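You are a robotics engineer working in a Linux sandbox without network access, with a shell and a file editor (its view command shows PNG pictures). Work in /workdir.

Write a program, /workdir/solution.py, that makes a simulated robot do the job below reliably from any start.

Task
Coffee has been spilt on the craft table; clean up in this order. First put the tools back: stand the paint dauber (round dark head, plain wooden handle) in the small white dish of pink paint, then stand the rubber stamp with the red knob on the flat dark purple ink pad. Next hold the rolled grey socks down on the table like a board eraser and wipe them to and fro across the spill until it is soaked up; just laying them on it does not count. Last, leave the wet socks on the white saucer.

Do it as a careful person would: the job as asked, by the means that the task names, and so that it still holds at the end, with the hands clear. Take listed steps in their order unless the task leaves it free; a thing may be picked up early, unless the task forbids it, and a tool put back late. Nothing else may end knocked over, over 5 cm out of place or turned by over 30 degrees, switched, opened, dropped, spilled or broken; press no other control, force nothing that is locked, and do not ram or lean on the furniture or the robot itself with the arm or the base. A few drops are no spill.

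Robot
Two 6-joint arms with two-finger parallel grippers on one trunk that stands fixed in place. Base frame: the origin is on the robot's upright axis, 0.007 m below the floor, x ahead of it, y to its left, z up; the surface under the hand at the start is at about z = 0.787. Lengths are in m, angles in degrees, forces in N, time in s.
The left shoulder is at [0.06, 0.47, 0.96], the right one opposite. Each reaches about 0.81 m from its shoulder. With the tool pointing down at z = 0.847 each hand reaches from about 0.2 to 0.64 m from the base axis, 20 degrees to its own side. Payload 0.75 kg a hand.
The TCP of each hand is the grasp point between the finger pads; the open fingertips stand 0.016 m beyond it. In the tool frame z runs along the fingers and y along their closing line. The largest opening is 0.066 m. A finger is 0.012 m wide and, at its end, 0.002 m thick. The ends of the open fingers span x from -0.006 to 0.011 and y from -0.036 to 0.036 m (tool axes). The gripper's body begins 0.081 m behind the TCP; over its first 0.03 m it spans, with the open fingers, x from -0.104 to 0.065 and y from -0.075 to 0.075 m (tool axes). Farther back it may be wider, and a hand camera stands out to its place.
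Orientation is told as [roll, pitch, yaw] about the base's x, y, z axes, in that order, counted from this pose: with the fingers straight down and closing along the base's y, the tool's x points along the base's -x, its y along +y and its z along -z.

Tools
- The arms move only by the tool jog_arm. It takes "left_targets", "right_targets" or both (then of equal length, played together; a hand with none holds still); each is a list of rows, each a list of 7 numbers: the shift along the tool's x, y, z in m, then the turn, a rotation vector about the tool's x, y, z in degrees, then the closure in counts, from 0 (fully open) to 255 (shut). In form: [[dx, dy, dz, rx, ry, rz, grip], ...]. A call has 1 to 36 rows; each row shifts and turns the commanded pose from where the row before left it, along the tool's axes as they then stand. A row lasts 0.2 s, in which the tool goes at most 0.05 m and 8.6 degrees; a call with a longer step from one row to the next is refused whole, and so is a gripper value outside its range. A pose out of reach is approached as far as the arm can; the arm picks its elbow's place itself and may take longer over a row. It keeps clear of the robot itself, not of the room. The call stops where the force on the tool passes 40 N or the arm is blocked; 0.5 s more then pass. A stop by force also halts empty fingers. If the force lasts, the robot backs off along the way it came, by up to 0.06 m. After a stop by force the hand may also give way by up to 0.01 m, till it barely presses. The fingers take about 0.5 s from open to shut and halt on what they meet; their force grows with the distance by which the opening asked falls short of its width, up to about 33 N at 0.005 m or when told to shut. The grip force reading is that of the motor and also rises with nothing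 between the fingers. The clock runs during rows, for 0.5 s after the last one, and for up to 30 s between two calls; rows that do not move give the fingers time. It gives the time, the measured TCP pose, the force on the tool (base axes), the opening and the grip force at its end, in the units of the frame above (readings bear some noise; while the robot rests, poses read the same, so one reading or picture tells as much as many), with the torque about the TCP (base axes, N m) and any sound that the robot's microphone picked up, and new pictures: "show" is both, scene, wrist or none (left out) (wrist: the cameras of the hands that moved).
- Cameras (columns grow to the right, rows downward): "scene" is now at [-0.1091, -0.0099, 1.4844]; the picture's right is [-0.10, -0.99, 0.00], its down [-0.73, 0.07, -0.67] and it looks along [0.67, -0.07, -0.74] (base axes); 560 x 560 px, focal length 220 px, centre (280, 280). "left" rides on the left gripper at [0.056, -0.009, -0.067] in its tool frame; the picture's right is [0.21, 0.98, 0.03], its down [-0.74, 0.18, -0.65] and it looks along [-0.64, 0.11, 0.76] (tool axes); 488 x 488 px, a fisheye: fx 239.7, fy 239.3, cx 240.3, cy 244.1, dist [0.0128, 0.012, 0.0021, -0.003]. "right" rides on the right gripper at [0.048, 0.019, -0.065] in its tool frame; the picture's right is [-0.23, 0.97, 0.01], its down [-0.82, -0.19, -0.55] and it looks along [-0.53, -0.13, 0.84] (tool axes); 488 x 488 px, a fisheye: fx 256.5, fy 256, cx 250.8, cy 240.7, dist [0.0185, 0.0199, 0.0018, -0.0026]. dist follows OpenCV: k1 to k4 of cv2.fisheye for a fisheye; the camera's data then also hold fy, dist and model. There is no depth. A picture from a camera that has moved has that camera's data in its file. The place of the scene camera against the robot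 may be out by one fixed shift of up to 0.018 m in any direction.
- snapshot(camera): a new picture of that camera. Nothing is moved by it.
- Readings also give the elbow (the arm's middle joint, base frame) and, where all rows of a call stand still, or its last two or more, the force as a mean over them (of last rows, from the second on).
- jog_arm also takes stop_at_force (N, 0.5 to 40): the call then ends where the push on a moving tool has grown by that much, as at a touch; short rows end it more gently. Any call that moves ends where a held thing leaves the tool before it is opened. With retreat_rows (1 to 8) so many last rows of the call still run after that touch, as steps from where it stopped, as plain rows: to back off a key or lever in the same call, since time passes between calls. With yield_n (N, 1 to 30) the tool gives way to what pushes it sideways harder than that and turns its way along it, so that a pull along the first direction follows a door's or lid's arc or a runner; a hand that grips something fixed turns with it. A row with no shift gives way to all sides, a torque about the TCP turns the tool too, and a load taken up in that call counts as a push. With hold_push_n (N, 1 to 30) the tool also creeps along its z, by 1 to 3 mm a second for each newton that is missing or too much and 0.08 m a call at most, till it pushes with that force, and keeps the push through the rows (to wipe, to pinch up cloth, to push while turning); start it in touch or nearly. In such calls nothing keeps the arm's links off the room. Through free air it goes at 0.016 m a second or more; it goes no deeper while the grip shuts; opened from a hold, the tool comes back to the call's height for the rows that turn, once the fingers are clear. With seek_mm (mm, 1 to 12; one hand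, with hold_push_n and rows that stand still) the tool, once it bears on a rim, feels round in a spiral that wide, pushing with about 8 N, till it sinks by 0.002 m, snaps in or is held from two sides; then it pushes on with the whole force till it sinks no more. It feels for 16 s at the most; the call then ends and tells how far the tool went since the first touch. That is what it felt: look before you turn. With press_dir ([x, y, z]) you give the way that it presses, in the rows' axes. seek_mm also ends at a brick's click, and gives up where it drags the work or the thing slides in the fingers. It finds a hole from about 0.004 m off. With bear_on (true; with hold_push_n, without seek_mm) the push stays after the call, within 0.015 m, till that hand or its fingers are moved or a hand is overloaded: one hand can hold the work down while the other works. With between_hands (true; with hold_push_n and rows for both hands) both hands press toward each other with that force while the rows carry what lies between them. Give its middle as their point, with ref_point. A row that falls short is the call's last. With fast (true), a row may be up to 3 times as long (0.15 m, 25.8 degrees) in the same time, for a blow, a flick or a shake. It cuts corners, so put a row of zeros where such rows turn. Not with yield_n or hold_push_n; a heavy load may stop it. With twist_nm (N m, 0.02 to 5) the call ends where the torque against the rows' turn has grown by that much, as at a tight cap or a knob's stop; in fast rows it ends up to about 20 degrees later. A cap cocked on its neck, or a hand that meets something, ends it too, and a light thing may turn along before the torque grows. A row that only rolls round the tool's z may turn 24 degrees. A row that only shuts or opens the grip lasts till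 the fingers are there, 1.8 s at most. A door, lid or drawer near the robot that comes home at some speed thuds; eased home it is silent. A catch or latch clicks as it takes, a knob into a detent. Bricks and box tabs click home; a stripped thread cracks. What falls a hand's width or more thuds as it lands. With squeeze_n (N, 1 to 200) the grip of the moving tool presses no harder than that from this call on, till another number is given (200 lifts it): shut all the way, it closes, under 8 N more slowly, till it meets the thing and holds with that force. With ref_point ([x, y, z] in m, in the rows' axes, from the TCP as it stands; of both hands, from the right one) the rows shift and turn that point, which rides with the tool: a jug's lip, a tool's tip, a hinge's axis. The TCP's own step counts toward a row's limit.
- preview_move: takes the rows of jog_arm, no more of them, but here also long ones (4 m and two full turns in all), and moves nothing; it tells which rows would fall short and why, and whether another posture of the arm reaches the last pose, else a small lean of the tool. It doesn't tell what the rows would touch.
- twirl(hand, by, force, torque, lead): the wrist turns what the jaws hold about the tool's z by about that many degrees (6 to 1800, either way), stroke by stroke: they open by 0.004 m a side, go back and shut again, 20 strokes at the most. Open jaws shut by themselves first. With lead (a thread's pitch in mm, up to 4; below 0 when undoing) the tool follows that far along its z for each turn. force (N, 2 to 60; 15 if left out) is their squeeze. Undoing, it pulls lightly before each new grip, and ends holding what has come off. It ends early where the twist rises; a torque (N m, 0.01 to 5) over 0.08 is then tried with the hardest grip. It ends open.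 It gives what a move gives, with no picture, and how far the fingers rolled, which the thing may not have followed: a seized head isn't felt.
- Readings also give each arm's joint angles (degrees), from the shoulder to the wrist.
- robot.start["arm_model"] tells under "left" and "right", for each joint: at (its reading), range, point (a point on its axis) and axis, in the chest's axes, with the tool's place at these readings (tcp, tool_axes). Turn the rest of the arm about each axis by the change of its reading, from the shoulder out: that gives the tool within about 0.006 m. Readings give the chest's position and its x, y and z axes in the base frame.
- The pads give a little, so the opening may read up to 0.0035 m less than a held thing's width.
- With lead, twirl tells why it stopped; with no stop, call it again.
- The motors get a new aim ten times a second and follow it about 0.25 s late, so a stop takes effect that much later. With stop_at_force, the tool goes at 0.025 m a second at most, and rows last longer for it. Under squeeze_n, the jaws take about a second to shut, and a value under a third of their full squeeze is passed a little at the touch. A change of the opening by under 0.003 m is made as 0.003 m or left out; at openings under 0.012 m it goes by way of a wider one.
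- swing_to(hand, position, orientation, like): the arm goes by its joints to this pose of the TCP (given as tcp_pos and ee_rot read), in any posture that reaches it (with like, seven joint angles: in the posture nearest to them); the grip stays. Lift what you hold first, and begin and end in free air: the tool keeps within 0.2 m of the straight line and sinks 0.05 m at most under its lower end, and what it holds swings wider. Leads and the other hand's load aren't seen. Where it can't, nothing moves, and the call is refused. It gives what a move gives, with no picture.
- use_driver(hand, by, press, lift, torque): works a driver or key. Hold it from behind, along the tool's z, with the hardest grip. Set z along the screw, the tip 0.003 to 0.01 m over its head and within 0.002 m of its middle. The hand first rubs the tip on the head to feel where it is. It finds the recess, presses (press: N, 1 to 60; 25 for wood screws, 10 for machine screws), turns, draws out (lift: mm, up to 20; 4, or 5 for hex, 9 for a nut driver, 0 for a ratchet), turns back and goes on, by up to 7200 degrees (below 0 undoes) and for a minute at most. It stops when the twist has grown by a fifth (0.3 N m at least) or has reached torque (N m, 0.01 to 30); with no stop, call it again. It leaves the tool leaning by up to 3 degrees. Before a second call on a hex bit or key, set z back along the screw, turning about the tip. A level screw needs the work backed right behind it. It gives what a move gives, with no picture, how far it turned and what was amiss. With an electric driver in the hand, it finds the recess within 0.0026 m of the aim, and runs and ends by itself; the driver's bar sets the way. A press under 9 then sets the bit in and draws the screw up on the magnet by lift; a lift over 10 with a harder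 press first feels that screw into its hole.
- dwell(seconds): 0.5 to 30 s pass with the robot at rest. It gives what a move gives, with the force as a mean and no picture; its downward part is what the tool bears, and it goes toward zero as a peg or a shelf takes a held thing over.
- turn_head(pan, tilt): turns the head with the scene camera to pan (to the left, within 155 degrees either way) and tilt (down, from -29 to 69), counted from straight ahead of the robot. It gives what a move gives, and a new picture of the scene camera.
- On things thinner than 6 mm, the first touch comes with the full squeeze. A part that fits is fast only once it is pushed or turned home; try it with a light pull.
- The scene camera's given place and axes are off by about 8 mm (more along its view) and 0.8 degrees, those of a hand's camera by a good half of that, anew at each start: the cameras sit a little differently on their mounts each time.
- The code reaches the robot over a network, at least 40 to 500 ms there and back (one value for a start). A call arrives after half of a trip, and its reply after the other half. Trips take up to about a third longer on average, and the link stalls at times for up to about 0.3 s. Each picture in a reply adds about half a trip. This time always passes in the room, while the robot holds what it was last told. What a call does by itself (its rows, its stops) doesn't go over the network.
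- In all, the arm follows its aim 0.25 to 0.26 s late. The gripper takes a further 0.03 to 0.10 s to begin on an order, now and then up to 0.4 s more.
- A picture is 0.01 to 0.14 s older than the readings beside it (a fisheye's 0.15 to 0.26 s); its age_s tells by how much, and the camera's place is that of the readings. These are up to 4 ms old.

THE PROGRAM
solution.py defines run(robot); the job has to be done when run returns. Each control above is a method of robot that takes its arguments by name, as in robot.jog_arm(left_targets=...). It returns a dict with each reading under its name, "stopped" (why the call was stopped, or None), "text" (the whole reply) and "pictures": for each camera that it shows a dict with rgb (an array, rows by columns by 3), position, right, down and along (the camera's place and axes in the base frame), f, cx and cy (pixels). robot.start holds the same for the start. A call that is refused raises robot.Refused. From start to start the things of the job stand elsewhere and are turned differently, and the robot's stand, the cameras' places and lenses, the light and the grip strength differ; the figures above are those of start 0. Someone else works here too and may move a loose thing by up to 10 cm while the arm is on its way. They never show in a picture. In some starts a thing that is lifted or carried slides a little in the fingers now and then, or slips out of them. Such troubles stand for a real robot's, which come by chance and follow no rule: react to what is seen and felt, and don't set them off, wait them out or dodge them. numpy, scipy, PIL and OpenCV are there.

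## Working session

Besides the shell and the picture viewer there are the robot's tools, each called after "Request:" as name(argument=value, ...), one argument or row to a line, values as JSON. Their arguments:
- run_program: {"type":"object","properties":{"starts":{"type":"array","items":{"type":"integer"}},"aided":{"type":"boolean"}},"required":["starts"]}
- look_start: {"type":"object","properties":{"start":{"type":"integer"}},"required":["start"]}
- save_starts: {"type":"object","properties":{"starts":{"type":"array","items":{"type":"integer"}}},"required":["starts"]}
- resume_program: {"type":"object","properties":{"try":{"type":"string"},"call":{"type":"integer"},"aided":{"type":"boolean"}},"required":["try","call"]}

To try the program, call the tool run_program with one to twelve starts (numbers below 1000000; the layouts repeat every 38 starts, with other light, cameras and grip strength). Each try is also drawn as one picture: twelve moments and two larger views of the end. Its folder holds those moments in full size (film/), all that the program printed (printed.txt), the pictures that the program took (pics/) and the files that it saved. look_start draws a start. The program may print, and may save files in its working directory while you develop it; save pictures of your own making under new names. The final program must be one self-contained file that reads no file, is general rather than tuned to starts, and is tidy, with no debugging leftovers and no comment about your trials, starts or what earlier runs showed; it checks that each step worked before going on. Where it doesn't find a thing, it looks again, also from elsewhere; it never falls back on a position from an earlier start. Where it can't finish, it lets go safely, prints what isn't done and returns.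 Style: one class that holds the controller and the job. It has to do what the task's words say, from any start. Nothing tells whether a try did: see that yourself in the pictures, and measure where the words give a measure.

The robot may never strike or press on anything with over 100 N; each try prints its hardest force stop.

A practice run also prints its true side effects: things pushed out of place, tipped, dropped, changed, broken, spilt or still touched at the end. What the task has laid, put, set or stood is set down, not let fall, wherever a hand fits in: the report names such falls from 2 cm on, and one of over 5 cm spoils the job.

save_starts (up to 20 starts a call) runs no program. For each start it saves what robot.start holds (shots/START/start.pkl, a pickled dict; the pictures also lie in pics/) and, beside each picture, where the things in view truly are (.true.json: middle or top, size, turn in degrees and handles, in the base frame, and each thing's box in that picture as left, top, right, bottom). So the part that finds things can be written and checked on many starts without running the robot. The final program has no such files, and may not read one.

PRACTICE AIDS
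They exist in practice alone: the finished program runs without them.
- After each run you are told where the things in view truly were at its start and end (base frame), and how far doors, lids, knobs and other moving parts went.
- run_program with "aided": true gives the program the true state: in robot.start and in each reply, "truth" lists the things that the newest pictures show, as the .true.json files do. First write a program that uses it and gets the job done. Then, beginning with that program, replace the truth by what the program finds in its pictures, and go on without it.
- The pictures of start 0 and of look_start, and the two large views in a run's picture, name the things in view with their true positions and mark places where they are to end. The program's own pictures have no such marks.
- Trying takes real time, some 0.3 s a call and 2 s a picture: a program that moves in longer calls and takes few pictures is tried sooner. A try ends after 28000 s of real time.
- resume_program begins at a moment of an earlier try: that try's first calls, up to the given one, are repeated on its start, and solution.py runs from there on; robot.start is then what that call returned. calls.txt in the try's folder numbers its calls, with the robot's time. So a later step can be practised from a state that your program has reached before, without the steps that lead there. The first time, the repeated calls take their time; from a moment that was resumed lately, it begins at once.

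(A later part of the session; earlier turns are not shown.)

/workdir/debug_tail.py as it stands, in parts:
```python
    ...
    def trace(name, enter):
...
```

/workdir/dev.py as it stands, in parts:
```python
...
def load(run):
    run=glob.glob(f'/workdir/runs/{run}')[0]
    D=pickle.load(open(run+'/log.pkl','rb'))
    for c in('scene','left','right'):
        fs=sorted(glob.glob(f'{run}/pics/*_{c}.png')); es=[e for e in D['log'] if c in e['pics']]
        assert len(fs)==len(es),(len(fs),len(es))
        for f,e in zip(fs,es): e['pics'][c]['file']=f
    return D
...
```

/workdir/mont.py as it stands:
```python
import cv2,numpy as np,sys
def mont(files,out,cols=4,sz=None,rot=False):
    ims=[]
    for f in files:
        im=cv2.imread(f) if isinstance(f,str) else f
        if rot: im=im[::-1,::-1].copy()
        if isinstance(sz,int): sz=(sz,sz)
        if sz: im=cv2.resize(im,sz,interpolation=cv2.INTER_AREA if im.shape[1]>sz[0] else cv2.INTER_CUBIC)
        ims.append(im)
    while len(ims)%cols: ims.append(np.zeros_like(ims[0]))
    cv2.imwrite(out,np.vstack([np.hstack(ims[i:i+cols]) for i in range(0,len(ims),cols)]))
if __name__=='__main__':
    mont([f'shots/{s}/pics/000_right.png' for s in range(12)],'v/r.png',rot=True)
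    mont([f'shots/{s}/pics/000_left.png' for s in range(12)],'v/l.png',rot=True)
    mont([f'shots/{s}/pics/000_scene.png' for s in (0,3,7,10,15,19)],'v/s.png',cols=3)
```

```bash
cd /workdir && python tr.py 025_start35 4 24 d; echo; grep -n '!!' runs/025_start35/trace.txt | cut -c1-60; python - <<'EOF'
import pickle,numpy as np
D=pickle.load(open('runs/025_start35/log.pkl','rb'))
for i,l in enumerate(D['log']):
    r=l['r']
    if r.get('stopped'):
        h='left' if 'left hand' in r['stopped'] else 'right'
        for k in (i-1,i):
            q=D['log'][k]['r']
            print(k,h,q[h+'_tcp_pos'],q[h+'_ee_rot'],q[h+'_ft_force'],q[h+'_joint angles'],q[h+'_elbow'])
EOF
cat src/c_arms.py
```

```text
#4 r to [.461 -.12 .94 41 8. ] miss [-1.3 -2.6 -1.4] F8 op .0661 T[.469 -.11 .829] 0
#4 scene dau:.87 sta:hidden soc:.97 dis:.98 pad:.98 sau:.99
#4 sight = <dauber [.471 -.098 .79 ] m.94 v1.00 lean 1 yaw 8 err [2. 12. 3.]>
#4 plan_pick = (left [.474 -.102 .847 -54 4. ])
#6 l to [.45 -.068 .927 -54 4. ] miss [2.2 3.1 .2] F9 op .0661
#6 scene dau:hidden sta:.98 soc:.97 dis:hidden pad:.97 sau:.99
#6 sight = <dauber [.472 -.1 .777] m.95 v1.00 lean 8 yaw 10 err [3. 1. -1.]>
#7 l to [.463 -.096 .873 -54 4. ] miss [1.7 -.4 .2] F32 op .0661
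#7 sight_again = <dauber [.471 -.104 .778] m.94 v1.00 lean 8 yaw 11 err [2. 6. -9.]>
#8 l to [.475 -.116 .834 -54 4. ] miss [.3 1. -1.9] F37 op .0661
#8 sight_again = <dauber [.471 -.107 .78 ] m.89 v1.00 lean 11 yaw 10 err [2. 3. -7.]>
#9 l to [.475 -.122 .835 -54 4. ] miss [1. -1.2 -.7] F36 op .0661
#9 sight_again = <dauber [.473 -.107 .78 ] m.90 v1.00 lean 10 yaw 10 err [4. 3. -7.]>
#11 l to [.476 -.123 .871 -54 4. ] miss [-2.9 2.1 -4.1] F34 op .0103 T[.464 -.109 .865] 2
#11 held <dauber [.467 -.106 .815] m.00 v.00 lean 8 yaw 11 err [3. 3. -6.]> tilt 47 [.045 .004 .03 ]
#11 t45.4 > deliver
!! 12 jog_arm stopped in row 3 (left hand): the force on the tool passed its limit at 40 N  T[.464 -.107 .865] 2
xx deliver ('stopped in row 3 (left hand): the force on the tool passed its limit at 40 N 
#12 t47.1 > survey
!! 13 jog_arm stopped in row 3 (left hand): the force on the tool passed its limit at 40 N  T[.463 -.104 .872] 2
xx survey ('stopped in row 3 (left hand): the force on the tool passed its limit at 40 N 
#13 t48.7 > survey
!! 14 jog_arm stopped in row 4 (left hand): the force on the tool passed its limit at 40 N  T[.462 -.102 .87] 2
xx survey ('stopped in row 4 (left hand): the force on the tool passed its limit at 40 N 
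#14 t5.2 > survey
!! 15 jog_arm stopped in row 4 (left hand): the force on the tool passed its limit at 40 N  T[.463 -.096 .87] 2
xx survey ('stopped in row 4 (left hand): the force on the tool passed its limit at 40 N 
#15 t51.6 > survey
#16 l to [.425 .301 .869 39 46] miss [2.2 -4.5 2.4] F4 op .0103 T[.406 .289 .853] 1
#17 scene sta:.96 soc:.98 dis:.98 pad:.98 sau:.99
#17 t58.3 > deliver
#18 l to [.555 .023 .879 -11.97 46] miss [-1.1 -.3 -1.6] F8 op .0103 T[.537 .026 .866] 4
#18 scene sta:.96 soc:.97 dis:hidden pad:.98 sau:.99
#18 held <dauber [.548 .027 .823] m.00 v.00 lean 3 yaw 56 err [11. 1. 1.]> tilt 44 [.044 .004 .032]
#18 sight = <dish [.565 .018 .783] m.96 v.57 lean 5 yaw 1 err [9. 6. -4.]>
#19 l to [.573 .012 .875 -11.97 44] miss [-1.7 -2. 1.1] F31 op .0103 T[.555 .013 .866] 3
#19 t66.8 > lower_to_touch left [.573 .012 .843 -11.97 44]
#20 l to [.573 .012 .873 -11.97 44] miss [.3 1.2 . ] F7 op .0103 T[.557 .016 .863] 3
#21 l to [.573 .012 .869 -11.97 44] miss [.1 1.9 .3] F8 op .0103 T[.557 .017 .859] 3
#22 l to [.573 .012 .865 -11.97 44] miss [-.4 3. -3.6] F9 op .0103 T[.556 .018 .851] 3
#23 l to [.573 .012 .861 -11.97 44] miss [. 2.6 -1.2] F8 op .0103 T[.556 .018 .849] 3
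#24 l to [.573 .012 .857 -11.97 44] miss [. 2.5 -1.9] F7 op .0103 T[.556 .018 .845] 3

31:   !! 12 jog_arm stopped in row 3 (left hand): the force 
35:   !! 13 jog_arm stopped in row 3 (left hand): the force 
39:   !! 14 jog_arm stopped in row 4 (left hand): the force 
43:   !! 15 jog_arm stopped in row 4 (left hand): the force 
169:   !! 86 jog_arm stopped in row 6 (right hand): the forc
185:   !! 92 jog_arm stopped in row 5 (right hand): the forc
201:   !! 98 jog_arm stopped in row 5 (right hand): the forc
217:   !! 104 jog_arm stopped in row 5 (right hand): the for
11 left [0.4727, -0.1209, 0.8671] [0.0, -39.9, -54.3] [20.2, -27.0, -4.8] [55.3, 62.6, 0.0, 32.1, -0.9, 45.4, 1.3] [0.227, 0.2289, 1.0448]
12 left [0.4732, -0.1185, 0.8676] [0.2, -39.6, -53.8] [-16.4, 23.0, -3.3] [55.3, 62.1, 0.0, 32.9, -1.6, 45.4, 2.1] [0.2271, 0.229, 1.0479]
12 left [0.4732, -0.1185, 0.8676] [0.2, -39.6, -53.8] [-16.4, 23.0, -3.3] [55.3, 62.1, 0.0, 32.9, -1.6, 45.4, 2.1] [0.2271, 0.229, 1.0479]
13 left [0.4717, -0.1162, 0.8748] [0.0, -40.0, -53.4] [-20.8, 29.0, 0.0] [55.2, 60.0, 0.0, 35.8, -1.7, 44.3, 2.6] [0.225, 0.232, 1.0581]
13 left [0.4717, -0.1162, 0.8748] [0.0, -40.0, -53.4] [-20.8, 29.0, 0.0] [55.2, 60.0, 0.0, 35.8, -1.7, 44.3, 2.6] [0.225, 0.232, 1.0581]
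14 left [0.471, -0.1134, 0.8729] [-0.3, -40.0, -52.7] [-19.3, 28.7, -0.9] [55.2, 59.0, 0.0, 38.3, -2.0, 42.9, 3.3] [0.2239, 0.234, 1.0641]
14 left [0.471, -0.1134, 0.8729] [-0.3, -40.0, -52.7] [-19.3, 28.7, -0.9] [55.2, 59.0, 0.0, 38.3, -2.0, 42.9, 3.3] [0.2239, 0.234, 1.0641]
15 left [0.4716, -0.1075, 0.8728] [-0.1, -40.0, -51.7] [-19.4, 28.3, 0.3] [55.1, 57.2, 0.0, 41.7, -3.1, 41.2, 4.9] [0.2229, 0.237, 1.0721]
85 right [0.4157, -0.2036, 0.8354] [-0.7, -31.2, 104.5] [5.5, -4.6, 21.8] [23.6, 26.4, 0.0, 104.4, 41.0, 50.9, -107.7] [0.2309, -0.395, 1.202]
86 right [0.4151, -0.1962, 0.8358] [-0.1, -31.8, 103.3] [-6.7, -6.0, 7.3] [24.3, 26.7, 0.0, 103.9, 41.7, 50.8, -106.4] [0.2308, -0.392, 1.201]
91 right [0.413, -0.1827, 0.837] [-1.8, -15.3, 102.0] [0.7, -5.4, 28.3] [33.2, 25.7, 0.0, 99.9, 18.2, 48.5, -80.0] [0.2142, -0.3691, 1.2041]
92 right [0.4128, -0.182, 0.8399] [-2.3, -15.4, 102.2] [-6.4, -5.0, 7.7] [33.4, 25.3, 0.0, 100.1, 18.2, 48.3, -79.9] [0.2121, -0.3699, 1.206]
97 right [0.3997, -0.1711, 0.835] [-1.2, -0.3, 109.7] [3.3, 1.0, 26.8] [41.4, 28.4, 0.0, 94.0, -0.2, 56.3, -68.2] [0.206, -0.3411, 1.1959]
98 right [0.3997, -0.171, 0.8374] [-2.0, -0.7, 109.7] [-5.3, -5.5, 8.6] [41.4, 27.7, 0.0, 94.8, -0.2, 55.4, -68.3] [0.2039, -0.343, 1.1979]
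103 right [0.4058, -0.1788, 0.8348] [-1.0, -30.9, 111.6] [5.1, -4.5, 25.1] [27.1, 28.3, 0.0, 100.8, 39.2, 53.6, -108.9] [0.233, -0.3809, 1.196]
104 right [0.404, -0.1709, 0.8335] [-1.1, -31.2, 111.0] [-2.2, -0.9, 1.3] [28.0, 28.6, 0.0, 100.8, 40.0, 52.6, -108.2] [0.233, -0.3778, 1.195]


# ---------------------------------------------------------------- the arms
# A pose is (x, y, z, heading, tilt): the TCP, and the way and the angle by which the fingertips lean from straight down.

SIDES = {"right": -1, "left": 1}
SHOULDERS = {hand: np.array([0.06, 0.47 * side, 0.96]) for hand, side in SIDES.items()}
UPPER_ARM, FOREARM, HAND = 0.3059, 0.3, 0.1997
PLANNED_STRETCH, LONGEST_STRETCH = 0.582, 0.596
STAND_EDGE, STAND_TOP = 0.185, 0.835
DOWN = np.diag([-1.0, 1.0, -1.0])
RISE = np.array([0.0, 0.0, 1.0, 0.0, 0.0])
PINCH, TIP_PINCH = np.array([0.0015, 0.0, -0.006]), np.array([0.002, 0.0, 0.005])
LEAST_TILT, MOST_TILT, MOST_WRIST_BEND, SELF_RIGHTING = -52, 65, 122, 12
# Waist, shoulder and elbow, in degrees: how far each trails its command when it moves, and how far it sags.
FRICTION, SAG = np.array([0.08, 1.1, 0.42]), np.array([0.0, 0.7, 0.2])
NARROW_PLAY = 0.012
NEVER = 1000.0
CLIMB = 0.01
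LANE_PITCH, WIPE_STRIDE = 0.04, 0.016
# Aiming this far under the table presses with about 8 N and pushes the hand outward by the second figure.
WIPE_PRESS, WIPE_SPLAY = 0.007, 0.005


def other_hand(hand):
    return "left" if hand == "right" else "right"


def nearer_hand(place):
    return "left" if place[1] > 0 else "right"


def tool_axes(pose):
    return turn("yz", np.stack([-pose[..., 4], pose[..., 3]], -1)) @ DOWN


def wrist_of(hand, pose):
    return pose[..., :3] - HAND * tool_axes(pose)[..., 2] - SHOULDERS[hand]


def arm_angles(hand, pose):
    """Waist, shoulder (from upright) and elbow (from straight), in degrees."""
    wrist = wrist_of(hand, pose)
    stretch = np.clip(length(wrist), 0.1, LONGEST_STRETCH)
    elbow = np.arccos((stretch ** 2 - UPPER_ARM ** 2 - FOREARM ** 2) / (2 * UPPER_ARM * FOREARM))
    shoulder = np.arctan2(length(wrist[..., :2]), wrist[..., 2])
    shoulder = shoulder - np.arctan2(FOREARM * np.sin(elbow), UPPER_ARM + FOREARM * np.cos(elbow))
    return np.stack([bearing(wrist), np.degrees(shoulder), np.degrees(elbow)], -1)


def forearm_axes(angles):
    return turn("ZY", np.stack([angles[..., 0], angles[..., 1] + angles[..., 2]], -1))


def with_lead(hand, pose, lead):
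    """The TCP and the tool's axes when waist, shoulder and elbow are turned further by `lead`."""
    angles = arm_angles(hand, pose)
    forearm = forearm_axes(angles + lead)
    tool = forearm @ forearm_axes(angles).T @ tool_axes(pose)
    upper_arm = turn("ZY", (angles + lead)[:2])
    return SHOULDERS[hand] + UPPER_ARM * upper_arm[:, 2] + FOREARM * forearm[:, 2] + HAND * tool[:, 2], tool


def glide(hand, start, end, shares, bulge=0.0):
    """Poses at the given shares of the way from start to end, which goes round the shoulder."""
    ends = []
    for pose in (start, end):
        wrist = wrist_of(hand, pose)
        ends.append(np.array([bearing(wrist), length(wrist[:2]), *pose[2:]]))
    poses = ends[0] + shares[:, None] * (ends[1] - ends[0])
    radius = poses[:, 1] + bulge * np.sin(np.pi * shares)
    wrists = SHOULDERS[hand] + radius[:, None] * turn("z", poses[:, 0])[..., 0]
    poses[:, :2] = (wrists + HAND * tool_axes(poses)[..., 2])[:, :2]
    return poses


def eased(hand, start, end, stride, bulge=0.0):
    """One pose a row from start to end, at `stride` metres a row on average, setting off and arriving gently."""
    way = length(np.diff(glide(hand, start, end, np.linspace(0, 1, 12), bulge)[:, :3], axis=0)).sum()
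    rows = int(max(way / stride, np.abs(end[3:] - start[3:]).max() / 5)) + 2
    return glide(hand, start, end, 0.5 - 0.5 * np.cos(np.linspace(0, np.pi, rows + 1)[1:]), bulge)


def grip_poses(name, feet, headings, tilts):
    """The poses that hold a thing standing at `feet`; the three arguments broadcast."""
    poses = np.stack(np.broadcast_arrays(*np.moveaxis(feet, -1, 0), headings, tilts), -1).astype(float)
    poses[..., :3] += SHAPES[name].grip_height * UP - tool_axes(poses) @ PINCH
    return poses


def handle_pinch(tilt):
    """A thin round handle squirts off the fingertips' edge, so it goes through their middle or else well clear of them."""
    at_tips = (FINGER[0, 2] - PINCH[2]) * np.tan(np.radians(tilt))
    return PINCH + (0.002 - at_tips if at_tips < 0.009 else max(0.015 - at_tips, 0), 0, 0)


def grip_on(thing, heading, tilt):
    """The pose that takes hold of a thing as it stands or lies; a heading nearly along a lying tool is made exact."""
    height, pinch = SHAPES[thing.name].grip_height, handle_pinch(tilt) if thing.name == "dauber" else PINCH
    if has_fallen(thing):
        askew = wrap(bearing(thing.axes[:, 2]) - heading, 180)
        heading, height, pinch = heading + askew * (abs(askew) < 20), height + 0.003, TIP_PINCH
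    pose = np.r_[point_of(thing, height * UP), heading, tilt]
    pose[:3] -= tool_axes(pose) @ pinch
    return pose


def upright_tilt(thing, tool):
    """The hand's tilt at which a thing that is gripped with these tool axes stands upright, and its lean if that is too much."""
    up = thing.axes[:, 2] @ tool
    wanted = np.degrees(np.arctan2(-up[0], -up[2]))
    tilt = np.clip(wanted, LEAST_TILT, MOST_TILT)
    return tilt, max(abs(wanted - tilt), np.degrees(abs(up[1])) - 8)


def drawn_back(poses, rise):
    """Poses higher by `rise` and a little back along the fingers, from where the hand's camera sees the work."""
    poses = poses + rise * RISE
    poses[..., :2] -= 0.8 * rise * tool_axes(poses)[..., :2, 2]
    return poses


def lookout(hand, place, beyond=-0.02):
    """A pose high over the table from which the hand's camera looks down on a place, the steeper the more `beyond` it."""
    outward = place[:2] - SHOULDERS[hand][:2]
    reach = np.clip(length(outward) + beyond, 0.25, 0.57)
    return np.r_[SHOULDERS[hand][:2] + reach * unit(outward), ROUGH_TABLE_Z + 0.16, bearing(outward), 8]


def hand_points(poses, opening):
    """Points on the two fingers, the camera and the gripper's body, eight for each."""
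    finger = np.linspace([[-3, 2, 16], [8, 3, 16]], [[-24, 8, -55], [20, 32, -55]], 4).reshape(-1, 3) / 1000
    finger += (0, opening / 2, 0)
    camera = block(18, 32, -95, -55) + (0.055, 0, 0)
    body = np.array([(x, side * y, -81) for x, y in ((-104, 30), (-40, 75), (0, 75), (40, 75)) for side in (1, -1)]) / 1000
    local = np.array([finger, finger * (1, -1, 1), camera, body])
    return poses[..., None, None, :3] + np.einsum("...ij,gpj->...gpi", tool_axes(poses), local)


def arm_parts(hand, elbow, tcp, tool):
    """Convex parts that enclose an arm."""
    joints = [SHOULDERS[hand] - 0.1 * UP, SHOULDERS[hand], np.array(elbow), tcp - HAND * tool[:, 2]]
    ball = lathe((15, -32), (35, 0), (15, 32), sides=10)
    gripper = [np.vstack([block(10, 38, 0, 16), block(32, 75, -140, -60)]), block(88, 28, -150, -65) - (0.016, 0, 0)]
    return [np.vstack([a + ball, b + ball]) for a, b in zip(joints, joints[1:])] + [tcp + part @ tool.T for part in gripper]


def wrist_bend(hand, poses):
    """The fingers' direction in the forearm's axes; the wrist locks up where its first part comes near zero."""
    return np.einsum("...ji,...j->...i", forearm_axes(arm_angles(hand, poses)), tool_axes(poses)[..., 2])


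def within_wrist_range(hand, pose):
    """The pose, with less tilt if the wrist cannot bend back that far."""
    while wrist_bend(hand, pose)[2] < np.cos(np.radians(MOST_WRIST_BEND)) and abs(pose[4]) > 1:
        pose = pose * (1, 1, 1, 1, 0.98)
    return pose


def strain(hand, poses):
    """How awkward poses are for an arm; NEVER where it cannot take them."""
    wrist, fingers = wrist_of(hand, poses), wrist_bend(hand, poses)
    stretch, twist = length(wrist), np.abs(poses[..., 3] - bearing(wrist))
    unfit = (stretch > PLANNED_STRETCH) | (stretch < 0.17) | (fingers[..., 0] < 0.15) | (fingers[..., 2] < -0.5) | (twist > 140)
    return NEVER * unfit + ramp(stretch, 0.54, PLANNED_STRETCH) ** 2 + ramp(fingers[..., 0], 0.35, 0.15) + (twist / 150) ** 2


def grip_costs(hand, poses, room, shift, opening=2 * OPEN_HALF):
    """What it costs to come down to poses with the hand open: the arm's strain and nearness to other things."""
    stages = np.array([poses, drawn_back(poses, 0.03)])
    clearance = lookup(room, hand_points(stages, opening) - shift).min((0, -1))
    crowding = (2 * ramp(clearance, 0.03, 0) ** 2 + 10 * ramp(clearance, 0.006, 0)).sum(-1)
    tilt = poses[..., 4]
    leaning = 0.5 * ((tilt - 15) / 25) ** 2 + 3 * ramp(tilt, 40, 55)
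    return strain(hand, poses) + crowding + leaning


def edge_risk(places):
    """From 0 to 1: how near places are to the table's front edge, over which a dropped thing may roll."""
    return ramp(places[..., 0], STAND_EDGE + 0.24, STAND_EDGE + 0.1)


def in_strides(line):
    """A line with its long steps divided."""
    steps = (np.linspace(a, b, int(0.8 * length(b - a) / WIPE_STRIDE) + 2)[1:] for a, b in zip(line, line[1:]))
    return np.vstack([line[0], *steps])


def wiping_lanes(wet, pivot):
    """A line over wet points in steps of one row: to and fro along arcs about the pivot, from the inside out."""
    radii, angles = length(wet - pivot), bearing(wet - pivot)
    spread = max(np.ptp(radii) / 2 - 0.012, 0)
    line = []
    for radius in (radii.min() + radii.max()) / 2 + np.linspace(-spread, spread, int(np.ceil(2 * spread / LANE_PITCH)) + 1):
        covered = angles[np.abs(radii - radius) <= max(0.03, np.abs(radii - radius).min())]
        half = max(np.radians(np.ptp(covered)) * radius / 2 + 0.01, 0.04)
        steps = np.linspace(-half, half, int(2 * half / WIPE_STRIDE) + 2)
        arc = pivot + radius * turn("z", (covered.min() + covered.max()) / 2 + np.degrees(steps / radius))[:, :2, 0]
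        line += [*arc, *arc[::-1]]
    return in_strides(line)
```

```bash
cd /workdir && python tr.py 025_start35 80 116 k | grep -v survey; sed -n 345,400p src/d_job.py; sed -n 486,503p src/d_job.py; sed -n 549,602p src/d_job.py; sed -n 686,710p src/d_job.py
```

```text
#80 l to [.452 .142 .915 -8 32] miss [.5 1.6 -2.4] F17 op .0661 T[.402 -.207 .812] 0
#80 sight_again = <stamp [.482 .145 .803] m.97 v1.00 lean 5 yaw -0 err [3. 9. 1.]>
#80 sight_again = <pad [.479 .142 .787] m.99 v.70 lean 4 yaw 84 err [7. 11. .]>
#82 scene dau:1.00 sta:.89 soc:.97 dis:.99 pad:.98 sau:.99
wet 1034 of 1026
#82 t18.2 > pick socks
#82 plan_pick = (right [.401 -.195 .823 105 3. ])
#83 r to [.41 -.226 .903 105 3. ] miss [-2.6 -1.7 .6] F5 op .0659
#83 scene dau:.88 sta:.89 soc:.98 dis:.99 pad:.97 sau:.99
#83 sight = <socks [.412 -.206 .79 ] m.95 v1.00 lean 0 yaw 108 err [1. 1. 3.]>
#84 r to [.415 -.217 .86 105 3. ] miss [.1 -1.2 .5] F16 op .0659
#84 sight_again = <socks [.409 -.209 .789] m.96 v1.00 lean 0 yaw 108 err [7. -2. 2.]>
#85 r to [.408 -.205 .82 105 3. ] miss [8. 1.5 15.9] F23 op .0661 T[.404 -.195 .805] 0
#85 sight_again = <socks [.41 -.198 .778] m.95 v1.00 lean 0 yaw 105 err [6. -3. -2.]>
!! 86 jog_arm stopped in row 6 (right hand): the force on the tool passed its limit at 40 N  T[.403 -.188 .805] 0
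xx pick ('stopped in row 6 (right hand): the force on the tool passed its limit at 40 N 
#88 scene dau:.92 sta:.89 soc:.98 dis:.99 pad:.98 sau:.99 T[.402 -.189 .812] 0
wet 1021 of 983
#88 t20.7 > pick socks
#88 plan_pick = (right [.409 -.182 .82 101 15. ])
#89 r to [.412 -.198 .9 101 15. ] miss [.6 -. -6.1] F7 op .0659
#89 scene dau:.89 sta:.89 soc:.98 dis:.99 pad:.97 sau:.99
#89 sight = <socks [.408 -.183 .791] m.98 v1.00 lean 0 yaw 107 err [6. 6. 4.]>
#90 r to [.409 -.189 .861 101 15. ] miss [.9 -.7 -1.2] F7 op .0659
#90 sight_again = <socks [.406 -.185 .791] m.98 v1.00 lean 0 yaw 107 err [4. 4. 4.]>
#91 r to [.405 -.182 .82 101 15. ] miss [8. -.9 16.6] F29 op .0661 T[.404 -.185 .804] 0
#91 sight_again = <socks [.407 -.181 .779] m.97 v1.00 lean 0 yaw 106 err [3. 4. .]>
!! 92 jog_arm stopped in row 5 (right hand): the force on the tool passed its limit at 42 N  T[.404 -.184 .805] 0
xx pick ('stopped in row 5 (right hand): the force on the tool passed its limit at 42 N 
#94 scene dau:.92 sta:.93 soc:.97 dis:.98 pad:.98 sau:.99 T[.396 -.184 .812] 0
wet 970 of 931
#94 t22.6 > pick socks
#94 plan_pick = (right [.401 -.177 .821 109.55 . ])
#95 r to [.401 -.177 .901 109.55 . ] miss [2.6 2.1 -8.5] F8 op .0659
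#95 scene dau:.89 sta:.96 soc:hidden dis:.99 pad:.97 sau:.99
#95 sight = <socks [.397 -.174 .79 ] m.98 v1.00 lean 0 yaw 115 err [1. 1. 3.]>
#96 r to [.397 -.173 .859 109.55 . ] miss [2. -.3 -2.9] F8 op .0659
#96 sight_again = <socks [.396 -.176 .79 ] m.97 v1.00 lean 0 yaw 115 err [-. 8. 3.]>
#97 r to [.395 -.174 .819 109.55 . ] miss [4.6 3.1 16. ] F27 op .0661 T[.396 -.183 .804] 1
#97 sight_again = <socks [.395 -.176 .78 ] m.97 v1.00 lean 0 yaw 115 err [-1. 7. 1.]>
!! 98 jog_arm stopped in row 5 (right hand): the force on the tool passed its limit at 51 N  T[.396 -.183 .805] 1
xx pick ('stopped in row 5 (right hand): the force on the tool passed its limit at 51 N 
#100 scene dau:.89 sta:.96 soc:.96 dis:.98 pad:.97 sau:.99 T[.392 -.183 .812] 0
wet 952 of 919
#100 t24.8 > pick socks
#100 plan_pick = (right [.392 -.169 .821 112 3. ])
#101 r to [.404 -.199 .901 112 3. ] miss [1.2 .8 -5.9] F6 op .0659
#101 scene dau:.95 sta:.96 soc:.96 dis:.99 pad:.96 sau:.99
#101 sight = <socks [.402 -.181 .789] m.97 v1.00 lean 0 yaw 115 err [1. 2. 2.]>
#102 r to [.407 -.192 .86 112 3. ] miss [.3 .6 -1.8] F7 op .0659
#102 sight_again = <socks [.4 -.184 .789] m.95 v1.00 lean 0 yaw 115 err [8. -1. 2.]>
#103 r to [.398 -.18 .819 112 3. ] miss [7.7 .8 15.5] F26 op .0661 T[.393 -.172 .804] 0
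#103 sight_again = <socks [.399 -.172 .777] m.95 v1.00 lean 0 yaw 113 err [6. -. -2.]>
!! 104 jog_arm stopped in row 5 (right hand): the force on the tool passed its limit at 40 N  T[.393 -.163 .807] 0
xx pick ('stopped in row 5 (right hand): the force on the tool passed its limit at 40 N 
#106 scene dau:.92 sta:.95 soc:moved.98 dis:1.00 pad:.97 sau:.99 T[.394 -.163 .812] 0
<socks [.399 -.163 .78 ] m.98 v1.00 lean 0 yaw 107 err [5. . -7.]>
wet 928 of 881
#106 t261.8 > pick socks
#106 plan_pick = (right [.4 -.155 .821 107 3. ])
#107 r to [.409 -.185 .901 107 3. ] miss [-.6 -1. -5.2] F9 op .0659
#107 scene dau:1.00 sta:.96 soc:.97 dis:.99 pad:.98 sau:.99
#107 sight = <socks [.403 -.162 .79 ] m.96 v1.00 lean 0 yaw 112 err [9. 1. 3.]>
#108 r to [.406 -.173 .86 107 3. ] miss [1.9 1.4 -2.7] F5 op .0659
#108 sight_again = <socks [.401 -.165 .789] m.96 v1.00 lean 0 yaw 111 err [7. -2. 2.]>
#109 r to [.404 -.176 .859 107 3. ] miss [2.3 1.9 -1.5] F16 op .0659
#109 sight_again = <socks [.401 -.166 .79 ] m.96 v1.00 lean 0 yaw 111 err [7. -3. 3.]>
#110 r to [.4 -.162 .82 107 3. ] miss [-. . .5] F8 op .0659 T[.395 -.159 .812] 0
#110 sight_again = <socks [.399 -.163 .789] m.92 v.93 lean 0 yaw 111 err [4. -4. 2.]>
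#111 t277.7 > wipe T[.396 -.16 .812] 0
strokes (arr(165, 5))
#112 r to [.4 -.161 .857 107 3. ] miss [-.6 -.2 -2. ] F11 op .038 T[.396 -.162 .844] 2
#113 r to [.36 -.169 .86 .29 30] miss [1.8 1.5 2.8] F15 op .038 T[.375 -.178 .852] 4
#113 scene dau:.92 sta:.93 dis:.98 pad:.97 sau:.99
#113 t285.5 > lower_to_touch right [.36 -.169 .822 .29 30]
#114 r to [.36 -.169 .852 .29 30] miss [-.8 -2.3 .7] F7 op .038 T[.373 -.181 .842] 5
#115 r to [.36 -.169 .848 .29 30] miss [-1.1 -2.4 .1] F7 op .038 T[.373 -.181 .838] 5
#116 r to [.36 -.169 .844 .29 30] miss [-1.1 -2. -.3] F7 op .038 T[.373 -.181 .834] 5
    def place_of(self, name):
        if name in self.lost:
            raise LookupError(f"the {name} was not found")
        return self.things[name]

    def check_unmoved(self, pictures):
        """Make sure that the plan still fits the table; the names of the things that are seen in their places."""
        states = self.update_things(self.view("scene", pictures))
        for name, state in states.items():
            if state == "moved":
                raise RuntimeError(f"the {name} has moved")
        return {name for name, state in states.items() if state == "there"}

    def sight(self, hand, view, name, unmoved):
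        """Find a mapped thing with a hand's camera, and note how far off the map is there."""
        mapped = self.place_of(name)
        shift = self.shift(hand, mapped.foot)
        expected = thing_at(name, mapped.foot + shift, mapped.axes)
        thing = find_any_way_up(view, name, ROUGH_TABLE_Z + shift[2], around(expected.foot, 0.1), expected)
        if not thing or thing.match < GOOD_MATCH or has_fallen(thing) and name not in self.handled:
            self.misses[name].append(mapped.foot)
            self.lost.add(name)
            raise RuntimeError(f"the hand's camera does not show the {name} where it was expected")
        surprise = length(thing.foot - expected.foot)
        doubted_before = any(length(miss - mapped.foot) < 0.01 for miss in self.misses[name])
        if has_fallen(mapped) or has_fallen(thing):
            self.enter(hand, thing)
            if thing.axes[:, 2] @ mapped.axes[:, 2] < 0.92 or surprise > 0.035:
                raise RuntimeError(f"the {name} lies differently than was thought")
        elif self.shifts and surprise < 0.035 or name in unmoved or doubted_before:
            self.shifts[hand, name] = mapped.foot, thing.foot - mapped.foot
        else:
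            self.misses[name].append(mapped.foot)
            raise RuntimeError(f"the {name} may have moved")
        return thing

    @staticmethod
    def sight_again(view, thing):
        """Find a thing anew; a much poorer fit at about the same place only confirms it, for like colours lie behind it."""
        again = refit(view, thing)
        moved = length(again.foot - thing.foot)
        if again.match < (0.5 if has_fallen(thing) else GOOD_MATCH) or moved > 0.035:
            raise RuntimeError(f"the {thing.name} is no longer where it was")
        return thing if again.match < thing.match - (0.03 if has_fallen(thing) else 0.08) and moved < 0.02 else again

    def check_hold(self, view):
        """See if the held tool has slid in the fingers; like colours behind it can blur its outline, so doubt a small gain."""
        before = fit(view, self.held_thing(), stages=())
        fits = [fit(view, thing_at(before.name, point_of(before, -slide * UP), before.axes)) for slide in (0, 0.012, 0.024)]
        now = max(fits, key=lambda thing: thing.match - 2 * length(thing.foot - before.foot))
        if now.match > min(CLEAN_MATCH, max(before.match + 0.12, GOOD_MATCH)):
            self.hold(self.held.hand, now)

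    # ------------------------------------------------------------ planning

    def heights(self, *without):
            lean = upright_tilt(thing, tool_axes(pose))[1]
            cost = grip_costs(hand, pose, room, shift, SHAPES[thing.name].grip_width[1] + NARROW_PLAY) + 3 * ramp(tilt, 10, 30)
            yield cost + (0.15 * lean if lean <= SELF_RIGHTING else 10 + abs(askew) / 5), pose

    def plan_pick(self, name):
        """The hand and the pose with which the thing is best taken; grips like those that have failed cost more."""
        def failures(pose):
            return sum((np.abs(pose - tried) < (0.03, 0.03, 0.03, 20, 12)).all() for tried in self.tried_grips)

        thing = self.place_of(name)
        options = self.righting_options if has_fallen(thing) else self.errand_options
        cost, pose, hand = min(((*option, hand) for hand in SIDES for option in options(hand, thing)),
                               key=lambda option: option[0] + 3 * failures(option[1]), default=(NEVER, None, None))
        if cost >= NEVER:
            raise LookupError("no way was found to reach it or its place")
        return hand, pose

    def plan_strokes(self, saucer_gap, other_gap):
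    # ------------------------------------------------------------ the steps

    def approach(self, hand, name, pose):
        self.park(other_hand(hand))
        pictures = self.move(hand, pose + 0.04 * RISE, pose, stride=0.03, show="both")
        return self.sight(hand, self.view(hand, pictures), name, self.check_unmoved(pictures))

    def pick(self, name):
        """Steer the fingers round a thing by the hand's camera and take it."""
        form = SHAPES[name]
        if not self.shifts:
            hand = nearer_hand(self.place_of(name).foot)
            self.approach(hand, name, lookout(hand, self.place_of(name).foot))
        hand, pose = self.plan_pick(name)
        thing = self.approach(hand, name, drawn_back(pose, 0.08))

        def goal_at(rise):
            goal = grip_on(thing, *pose[3:])
            goal[2] = max(goal[2], ROUGH_TABLE_Z + self.shift(hand, goal)[2] + 0.003)
            return drawn_back(goal, rise)

        self.check_reach(hand, goal_at(0))
        self.handled.add(name)
        self.tried_grips.append(pose)
        for rise, tolerance in ((0.04, 0.005), (0.028 if has_fallen(thing) else 0, 0.004 if name in TOOLS else 0.012)):
            for _ in range(4):
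                thing = self.sight_again(self.view(hand, self.move(hand, goal_at(rise), stride=0.012, show="wrist")), thing)
                if length((goal_at(rise) - self.pose(hand))[:3] * (1, 1, 0.7)) < tolerance:
                    break
        if has_fallen(thing):
            self.set_grip(hand, round(SHUT * (1 - (form.grip_width[1] + NARROW_PLAY) / (2 * OPEN_HALF))))
            self.follow(hand, self.pose(hand), eased(hand, self.pose(hand), goal_at(0), 0.006))
            self.follow(hand, goal_at(0), [goal_at(0) + np.clip(goal_at(0) - self.pose(hand), 0.005 * RISE - 0.007, 0.007)])
        off_middle = self.tcp(hand)[0] - goal_at(0)[:3]
        hangs = name in TOOLS and not has_fallen(thing)
        self.set_grip(hand, SHUT, GENTLE_SQUEEZE if hangs and name == "dauber" else FULL_SQUEEZE)
        if not form.grip_width[0] < self.opening(hand) < form.grip_width[1]:
            raise RuntimeError("the fingers did not close on it")
        closing_line = self.tcp(hand)[1][:, 1]
        self.hold(hand, thing_at(name, thing.foot + closing_line * (off_middle @ closing_line), thing.axes))
        if hangs:
            self.lift()
        self.tried_grips = []

    def lift(self):
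        """Lift a standing tool a little; if it slides in the fingers, stand it down again for a fresh grip."""
        hand, foot, pose = self.held.hand, self.held_thing().foot, self.pose(self.held.hand)
        view = self.view(hand, self.move(hand, pose + CARRY_GAP * RISE, stride=0.012, show="wrist"))
        height = self.held_thing().foot[2]
        self.check_hold(view)
        if self.held_thing().foot[2] < height - 0.009 and len(self.tried_grips) < 3:
            self.set_down(self.holding_poses(foot, pose[3]))
            raise RuntimeError("it slid in the fingers")

            if strokes:
                self.survey()

    def work(self):
        """Do the first thing that is not yet done, over and over, each time from a fresh look at the table."""
        name, attempts = ERRANDS[0], dict.fromkeys(ERRANDS, 0)
        while attempts[name] < ATTEMPTS:
            try:
                self.survey()
                if len(self.at_home) == len(ERRANDS):
                    return
                if not self.held:
                    name = next(name for name in ERRANDS if name not in self.at_home)
                    self.pick(name)
                if name == "socks":
                    self.wipe()
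                self.deliver()
            except (RuntimeError, self.robot.Refused) as setback:
                print(f"{name}: {setback}")
            except (LookupError, ValueError) as dead_end:
                print(f"{name}: {dead_end}")
                attempts[name] += ATTEMPTS // 3
            attempts[name] += 1

    def clear_hands(self):
```

```bash
cd /workdir && tail -1 runs/025_start35/trace.txt; ls runs/025_start35/pics | grep right.png | tr '\n' ' '; python - <<'EOF'
import glob
from mont import mont
fs=sorted(glob.glob('runs/025_start35/pics/*_right.png'))
fs=[f for f in fs if int(f.split('/')[-1][:3])>95]
print(fs)
mont(fs[1:3]+fs[4:6]+fs[7:9]+fs[14:16],'v/a.png',4,400,rot=True)
EOF
```

```text
 mounts {'right': array([-0.001, -0.004, -0.004]), 'left': array([ 0.004,  0.007, -0.003])} cpu 25.384630976 time 372.1
000_right.png 005_right.png 044_right.png 045_right.png 046_right.png 047_right.png 049_right.png 051_right.png 053_right.png 068_right.png 100_right.png 101_right.png 102_right.png 103_right.png 107_right.png 108_right.png 109_right.png 110_right.png 114_right.png 115_right.png 116_right.png 117_right.png 121_right.png 122_right.png 123_right.png 124_right.png 128_right.png 129_right.png 130_right.png 131_right.png 158_right.png 170_right.png ['runs/025_start35/pics/100_right.png', 'runs/025_start35/pics/101_right.png', 'runs/025_start35/pics/102_right.png', 'runs/025_start35/pics/103_right.png', 'runs/025_start35/pics/107_right.png', 'runs/025_start35/pics/108_right.png', 'runs/025_start35/pics/109_right.png', 'runs/025_start35/pics/110_right.png', 'runs/025_start35/pics/114_right.png', 'runs/025_start35/pics/115_right.png', 'runs/025_start35/pics/116_right.png', 'runs/025_start35/pics/117_right.png', 'runs/025_start35/pics/121_right.png',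 'runs/025_start35/pics/122_right.png', 'runs/025_start35/pics/123_right.png', 'runs/025_start35/pics/124_right.png', 'runs/025_start35/pics/128_right.png', 'runs/025_start35/pics/129_right.png', 'runs/025_start35/pics/130_right.png', 'runs/025_start35/pics/131_right.png', 'runs/025_start35/pics/158_right.png', 'runs/025_start35/pics/170_right.png']
```

View /workdir/v/a.png

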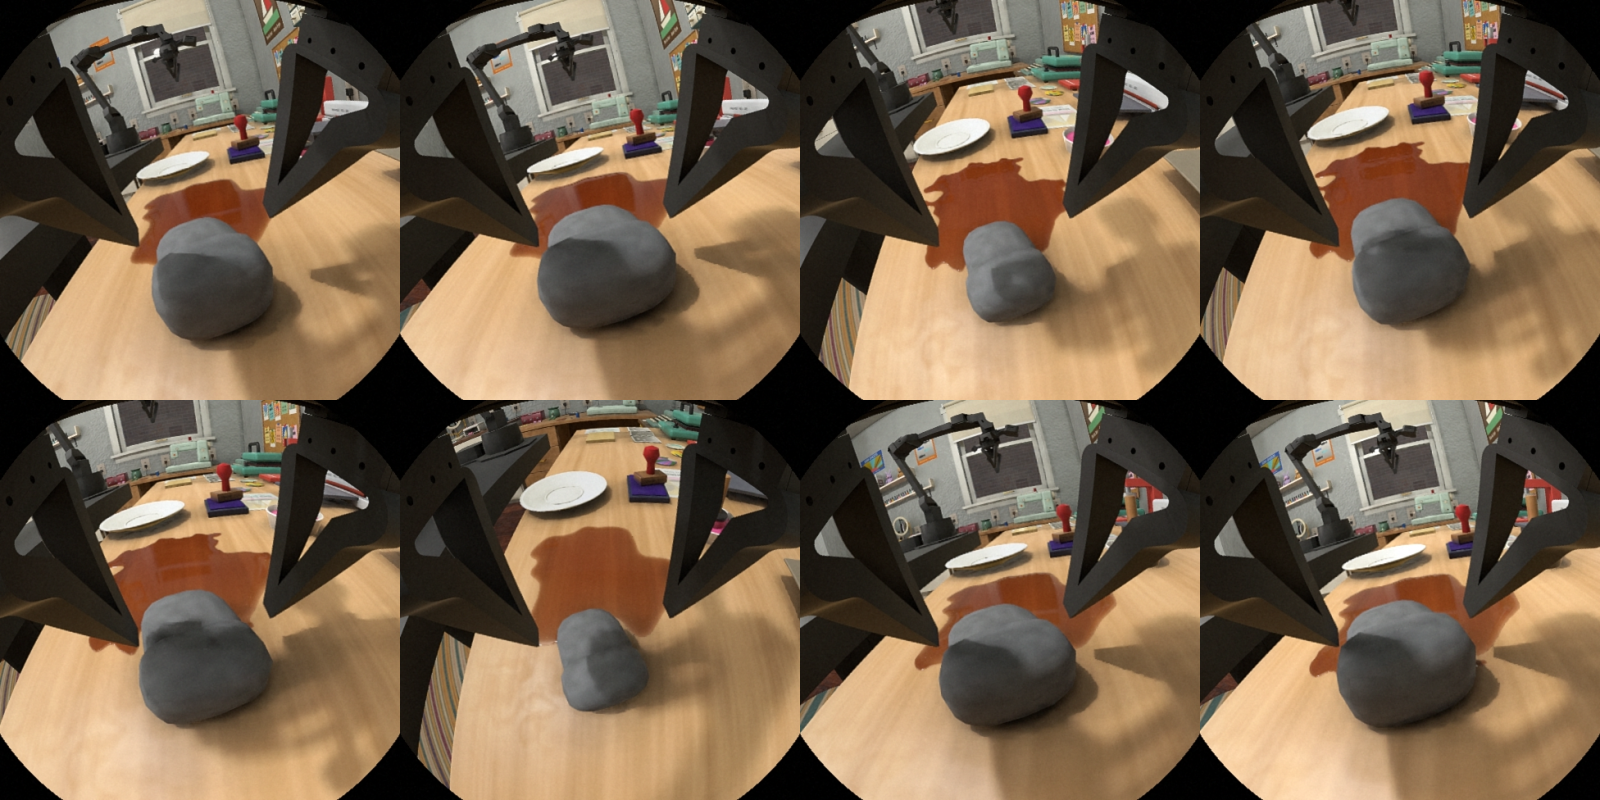

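```bash
cd /workdir && cat > t50.py <<'EOF'
import pickle,numpy as np,glob,re,sys
from scipy.spatial.transform import Rotation as R
np.set_printoptions(precision=2,suppress=True,linewidth=200)
DOWN=np.diag([-1.,1,-1])
rows=[]
for run in sorted(glob.glob('runs/0*_start*')):
    if int(run[5:8])<int(sys.argv[1]): continue
    try: D=pickle.load(open(run+'/log.pkl','rb')); T=open(run+'/trace.txt').read().split('\n')
    except Exception: continue
    inpick=False; last=None; stalls=[]
    for l in T:
        if '> pick socks' in l: inpick=True
        elif re.search(r'> (wipe|survey|deliver)',l): inpick=False
        if not inpick: continue
        m=re.search(r'#(\d+) ([lr]) to \[(.*?)\] miss \[(.*?)\]',l)
        if m:
            i=int(m[1]); h={'l':'left','r':'right'}[m[2]]; miss=np.array(m[4].split(),float); r=D['log'][i]['r']
            tool=R.from_euler('xyz',r[h+'_ee_rot'],degrees=True).as_matrix()@DOWN
            last=(i,h,miss,tool,r)
            if miss[2]>7: stalls.append(f"\n     stall #{i} miss {miss} tq {np.array(r[h+'_wrist_torque'])@tool} F {np.array(r[h+'_ft_force'])@tool} roll {r[h+'_ee_rot'][0]}")
        if 'set_grip' in l and '255' in l and last:
            i,h,miss,tool,r=last
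            g=lambda k:D['log'][k]['truth']['rolled socks']
            k=next((k for k in range(i+1,len(D['log'])) if D['log'][k]['r'][h+'_opening']<0.06),None)
            if k is None: continue
            d=(np.array(g(k)['centre'])-g(i-1)['centre'])@tool[:,1]*1000
            rows.append(d)
            print(run[5:],h[0],'size',g(i).get('size'),'zmiss',miss[2],'tqx %.2f'%(np.array(r[h+'_wrist_torque'])@tool)[0],'moved y %.1f'%d,''.join(stalls)); stalls=[]
print(np.mean(rows),np.std(rows),len(rows))
EOF
python t50.py 15
```

```text
016_start20 r size [0.056, 0.08, 0.05] zmiss 0.5 tqx 0.37 moved y -0.0 
016_start20 l size [0.056, 0.08, 0.05] zmiss -2.0 tqx 0.15 moved y -1.0 
016_start21 r size [0.056, 0.08, 0.05] zmiss -0.7 tqx 0.48 moved y -0.4 
016_start21 l size [0.056, 0.08, 0.05] zmiss -1.0 tqx 0.24 moved y -1.9 
016_start22 r size [0.056, 0.08, 0.05] zmiss 0.7 tqx 0.29 moved y 0.4 
016_start23 r size [0.056, 0.08, 0.05] zmiss -0.3 tqx 0.29 moved y 2.4 
016_start24 r size [0.056, 0.08, 0.05] zmiss 0.0 tqx -0.24 moved y 2.0 
016_start24 l size [0.056, 0.08, 0.05] zmiss -1.5 tqx 0.17 moved y -1.1 
016_start25 r size [0.056, 0.08, 0.05] zmiss 1.3 tqx -0.05 moved y -0.2 
016_start25 l size [0.056, 0.08, 0.05] zmiss 0.5 tqx 0.15 moved y 0.0 
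018_start115 r size [0.056, 0.08, 0.05] zmiss -0.7 tqx 0.15 moved y 0.0 
018_start115 l size [0.056, 0.08, 0.05] zmiss -2.8 tqx 0.19 moved y -0.1 
018_start116 r size [0.056, 0.08, 0.05] zmiss -0.2 tqx -0.06 moved y 3.0 
018_start121 r size [0.056, 0.08, 0.05] zmiss 0.4 tqx 0.39 moved y -1.1 
018_start121 l size [0.056, 0.08, 0.05] zmiss -2.8 tqx 0.21 moved y -1.7 
018_start122 r size [0.056, 0.08, 0.05] zmiss -0.6 tqx -0.30 moved y 0.5 
018_start122 l size [0.056, 0.08, 0.05] zmiss -0.3 tqx 0.09 moved y -0.3 
018_start125 r size [0.056, 0.08, 0.05] zmiss -0.9 tqx -0.42 moved y -4.1 
018_start125 l size [0.056, 0.08, 0.05] zmiss -1.1 tqx 0.19 moved y 1.1 
018_start126 r size [0.056, 0.08, 0.05] zmiss 10.9 tqx 0.78 moved y -2.3 
     stall #52 miss [  2.4 -11.8  16.5] tq [ 0.76 -0.02 -0.32] F [ -7.35   4.46 -35.45] roll -2.6
     stall #53 miss [-3.3 -7.2 10.9] tq [ 0.78  0.04 -0.22] F [-11.74  19.35 -33.1 ] roll -1.6
018_start127 r size [0.056, 0.08, 0.05] zmiss -0.5 tqx -0.34 moved y -1.9 
018_start128 r size [0.056, 0.08, 0.05] zmiss 1.5 tqx 0.28 moved y -2.8 
018_start130 r size [0.056, 0.08, 0.05] zmiss -0.7 tqx -0.26 moved y 0.7 
018_start130 l size [0.056, 0.08, 0.05] zmiss -1.1 tqx 0.17 moved y 0.3 
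018_start131 r size [0.056, 0.08, 0.05] zmiss -1.7 tqx 0.42 moved y -2.2 
018_start131 l size [0.056, 0.08, 0.05] zmiss -0.3 tqx 0.23 moved y 2.1 
018_start134 r size [0.056, 0.08, 0.05] zmiss 0.4 tqx 0.36 moved y 2.1 
018_start134 l size [0.056, 0.08, 0.05] zmiss -1.5 tqx 0.17 moved y -3.1 
019_start115 r size [0.056, 0.08, 0.05] zmiss -2.6 tqx 0.18 moved y 0.0 
019_start115 l size [0.056, 0.08, 0.05] zmiss -3.4 tqx 0.22 moved y -1.0 
019_start118 r size [0.056, 0.08, 0.05] zmiss 1.1 tqx 0.22 moved y -1.0 
019_start122 r size [0.056, 0.08, 0.05] zmiss -0.7 tqx -0.38 moved y 0.1 
019_start126 r size [0.056, 0.08, 0.05] zmiss 0.5 tqx -0.30 moved y -2.1 
019_start51 r size [0.056, 0.08, 0.05] zmiss -0.6 tqx -0.35 moved y -1.6 
019_start53 r size [0.056, 0.08, 0.05] zmiss 1.7 tqx 0.30 moved y 2.1 
019_start53 l size [0.056, 0.08, 0.05] zmiss -1.3 tqx 0.07 moved y 1.0 
020_start118 r size [0.056, 0.08, 0.05] zmiss 1.7 tqx 0.21 moved y 0.4 
020_start156 r size [0.056, 0.08, 0.05] zmiss 0.1 tqx 0.22 moved y 0.0 
020_start160 r size [0.056, 0.08, 0.05] zmiss 0.6 tqx -0.32 moved y -2.5 
020_start57 r size [0.056, 0.08, 0.05] zmiss -1.2 tqx -0.03 moved y 4.2 
020_start58 r size [0.056, 0.08, 0.05] zmiss 0.3 tqx 0.37 moved y 1.4 
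020_start58 l size [0.056, 0.08, 0.05] zmiss 0.7 tqx 0.20 moved y -0.1 
020_start60 r size [0.056, 0.08, 0.05] zmiss 0.1 tqx 0.26 moved y -1.3 
020_start62 r size [0.056, 0.08, 0.05] zmiss 0.1 tqx -0.31 moved y 2.0 
020_start62 l size [0.056, 0.08, 0.05] zmiss 0.7 tqx 0.13 moved y -0.0 
022_start152 r size [0.056, 0.08, 0.05] zmiss -0.3 tqx 0.25 moved y 0.2 
022_start152 l size [0.056, 0.08, 0.05] zmiss 1.0 tqx 0.25 moved y -5.0 
022_start153 r size [0.056, 0.08, 0.05] zmiss 0.7 tqx 0.37 moved y 2.9 
022_start153 l size [0.056, 0.08, 0.05] zmiss -2.9 tqx 0.19 moved y -2.1 
022_start155 r size [0.056, 0.08, 0.05] zmiss -0.7 tqx -0.37 moved y -2.2 
022_start157 r size [0.056, 0.08, 0.05] zmiss 0.1 tqx -0.33 moved y -1.2 
022_start157 l size [0.056, 0.08, 0.05] zmiss -0.2 tqx 0.14 moved y -3.0 
022_start158 r size [0.056, 0.08, 0.05] zmiss 0.2 tqx -0.12 moved y 1.0 
022_start158 l size [0.056, 0.08, 0.05] zmiss -1.5 tqx 0.37 moved y 1.0 
022_start59 r size [0.056, 0.08, 0.05] zmiss 0.9 tqx 0.45 moved y -1.8 
022_start59 l size [0.056, 0.08, 0.05] zmiss -1.8 tqx 0.23 moved y -3.0 
022_start61 r size [0.056, 0.08, 0.05] zmiss -0.1 tqx 0.38 moved y 1.4 
022_start63 r size [0.056, 0.08, 0.05] zmiss 0.2 tqx -0.09 moved y -0.2 
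022_start63 l size [0.056, 0.08, 0.05] zmiss -0.0 tqx 0.20 moved y 1.2 
025_start35 r size [0.056, 0.08, 0.05] zmiss 0.5 tqx -0.40 moved y -2.8 
     stall #85 miss [ 8.   1.5 15.9] tq [-1.19 -0.07  0.21] F [ -6.31  -4.44 -21.61] roll -0.7
     stall #91 miss [ 8.  -0.9 16.6] tq [-1.61  0.37 -0.01] F [ -2.23  -0.46 -28.73] roll -1.8
     stall #97 miss [ 4.6  3.1 16. ] tq [-1.43  0.28 -0.13] F [  0.03  -4.   -26.72] roll -1.2
     stall #103 miss [ 7.7  0.8 15.5] tq [-1.41 -0.07  0.24] F [ -7.69  -3.52 -24.59] roll -1.0
025_start36 r size [0.056, 0.08, 0.05] zmiss -0.8 tqx 0.02 moved y -2.0 
025_start36 l size [0.056, 0.08, 0.05] zmiss -0.2 tqx 0.11 moved y 0.0 
-0.38530533822602436 1.8290347527482913 62
```

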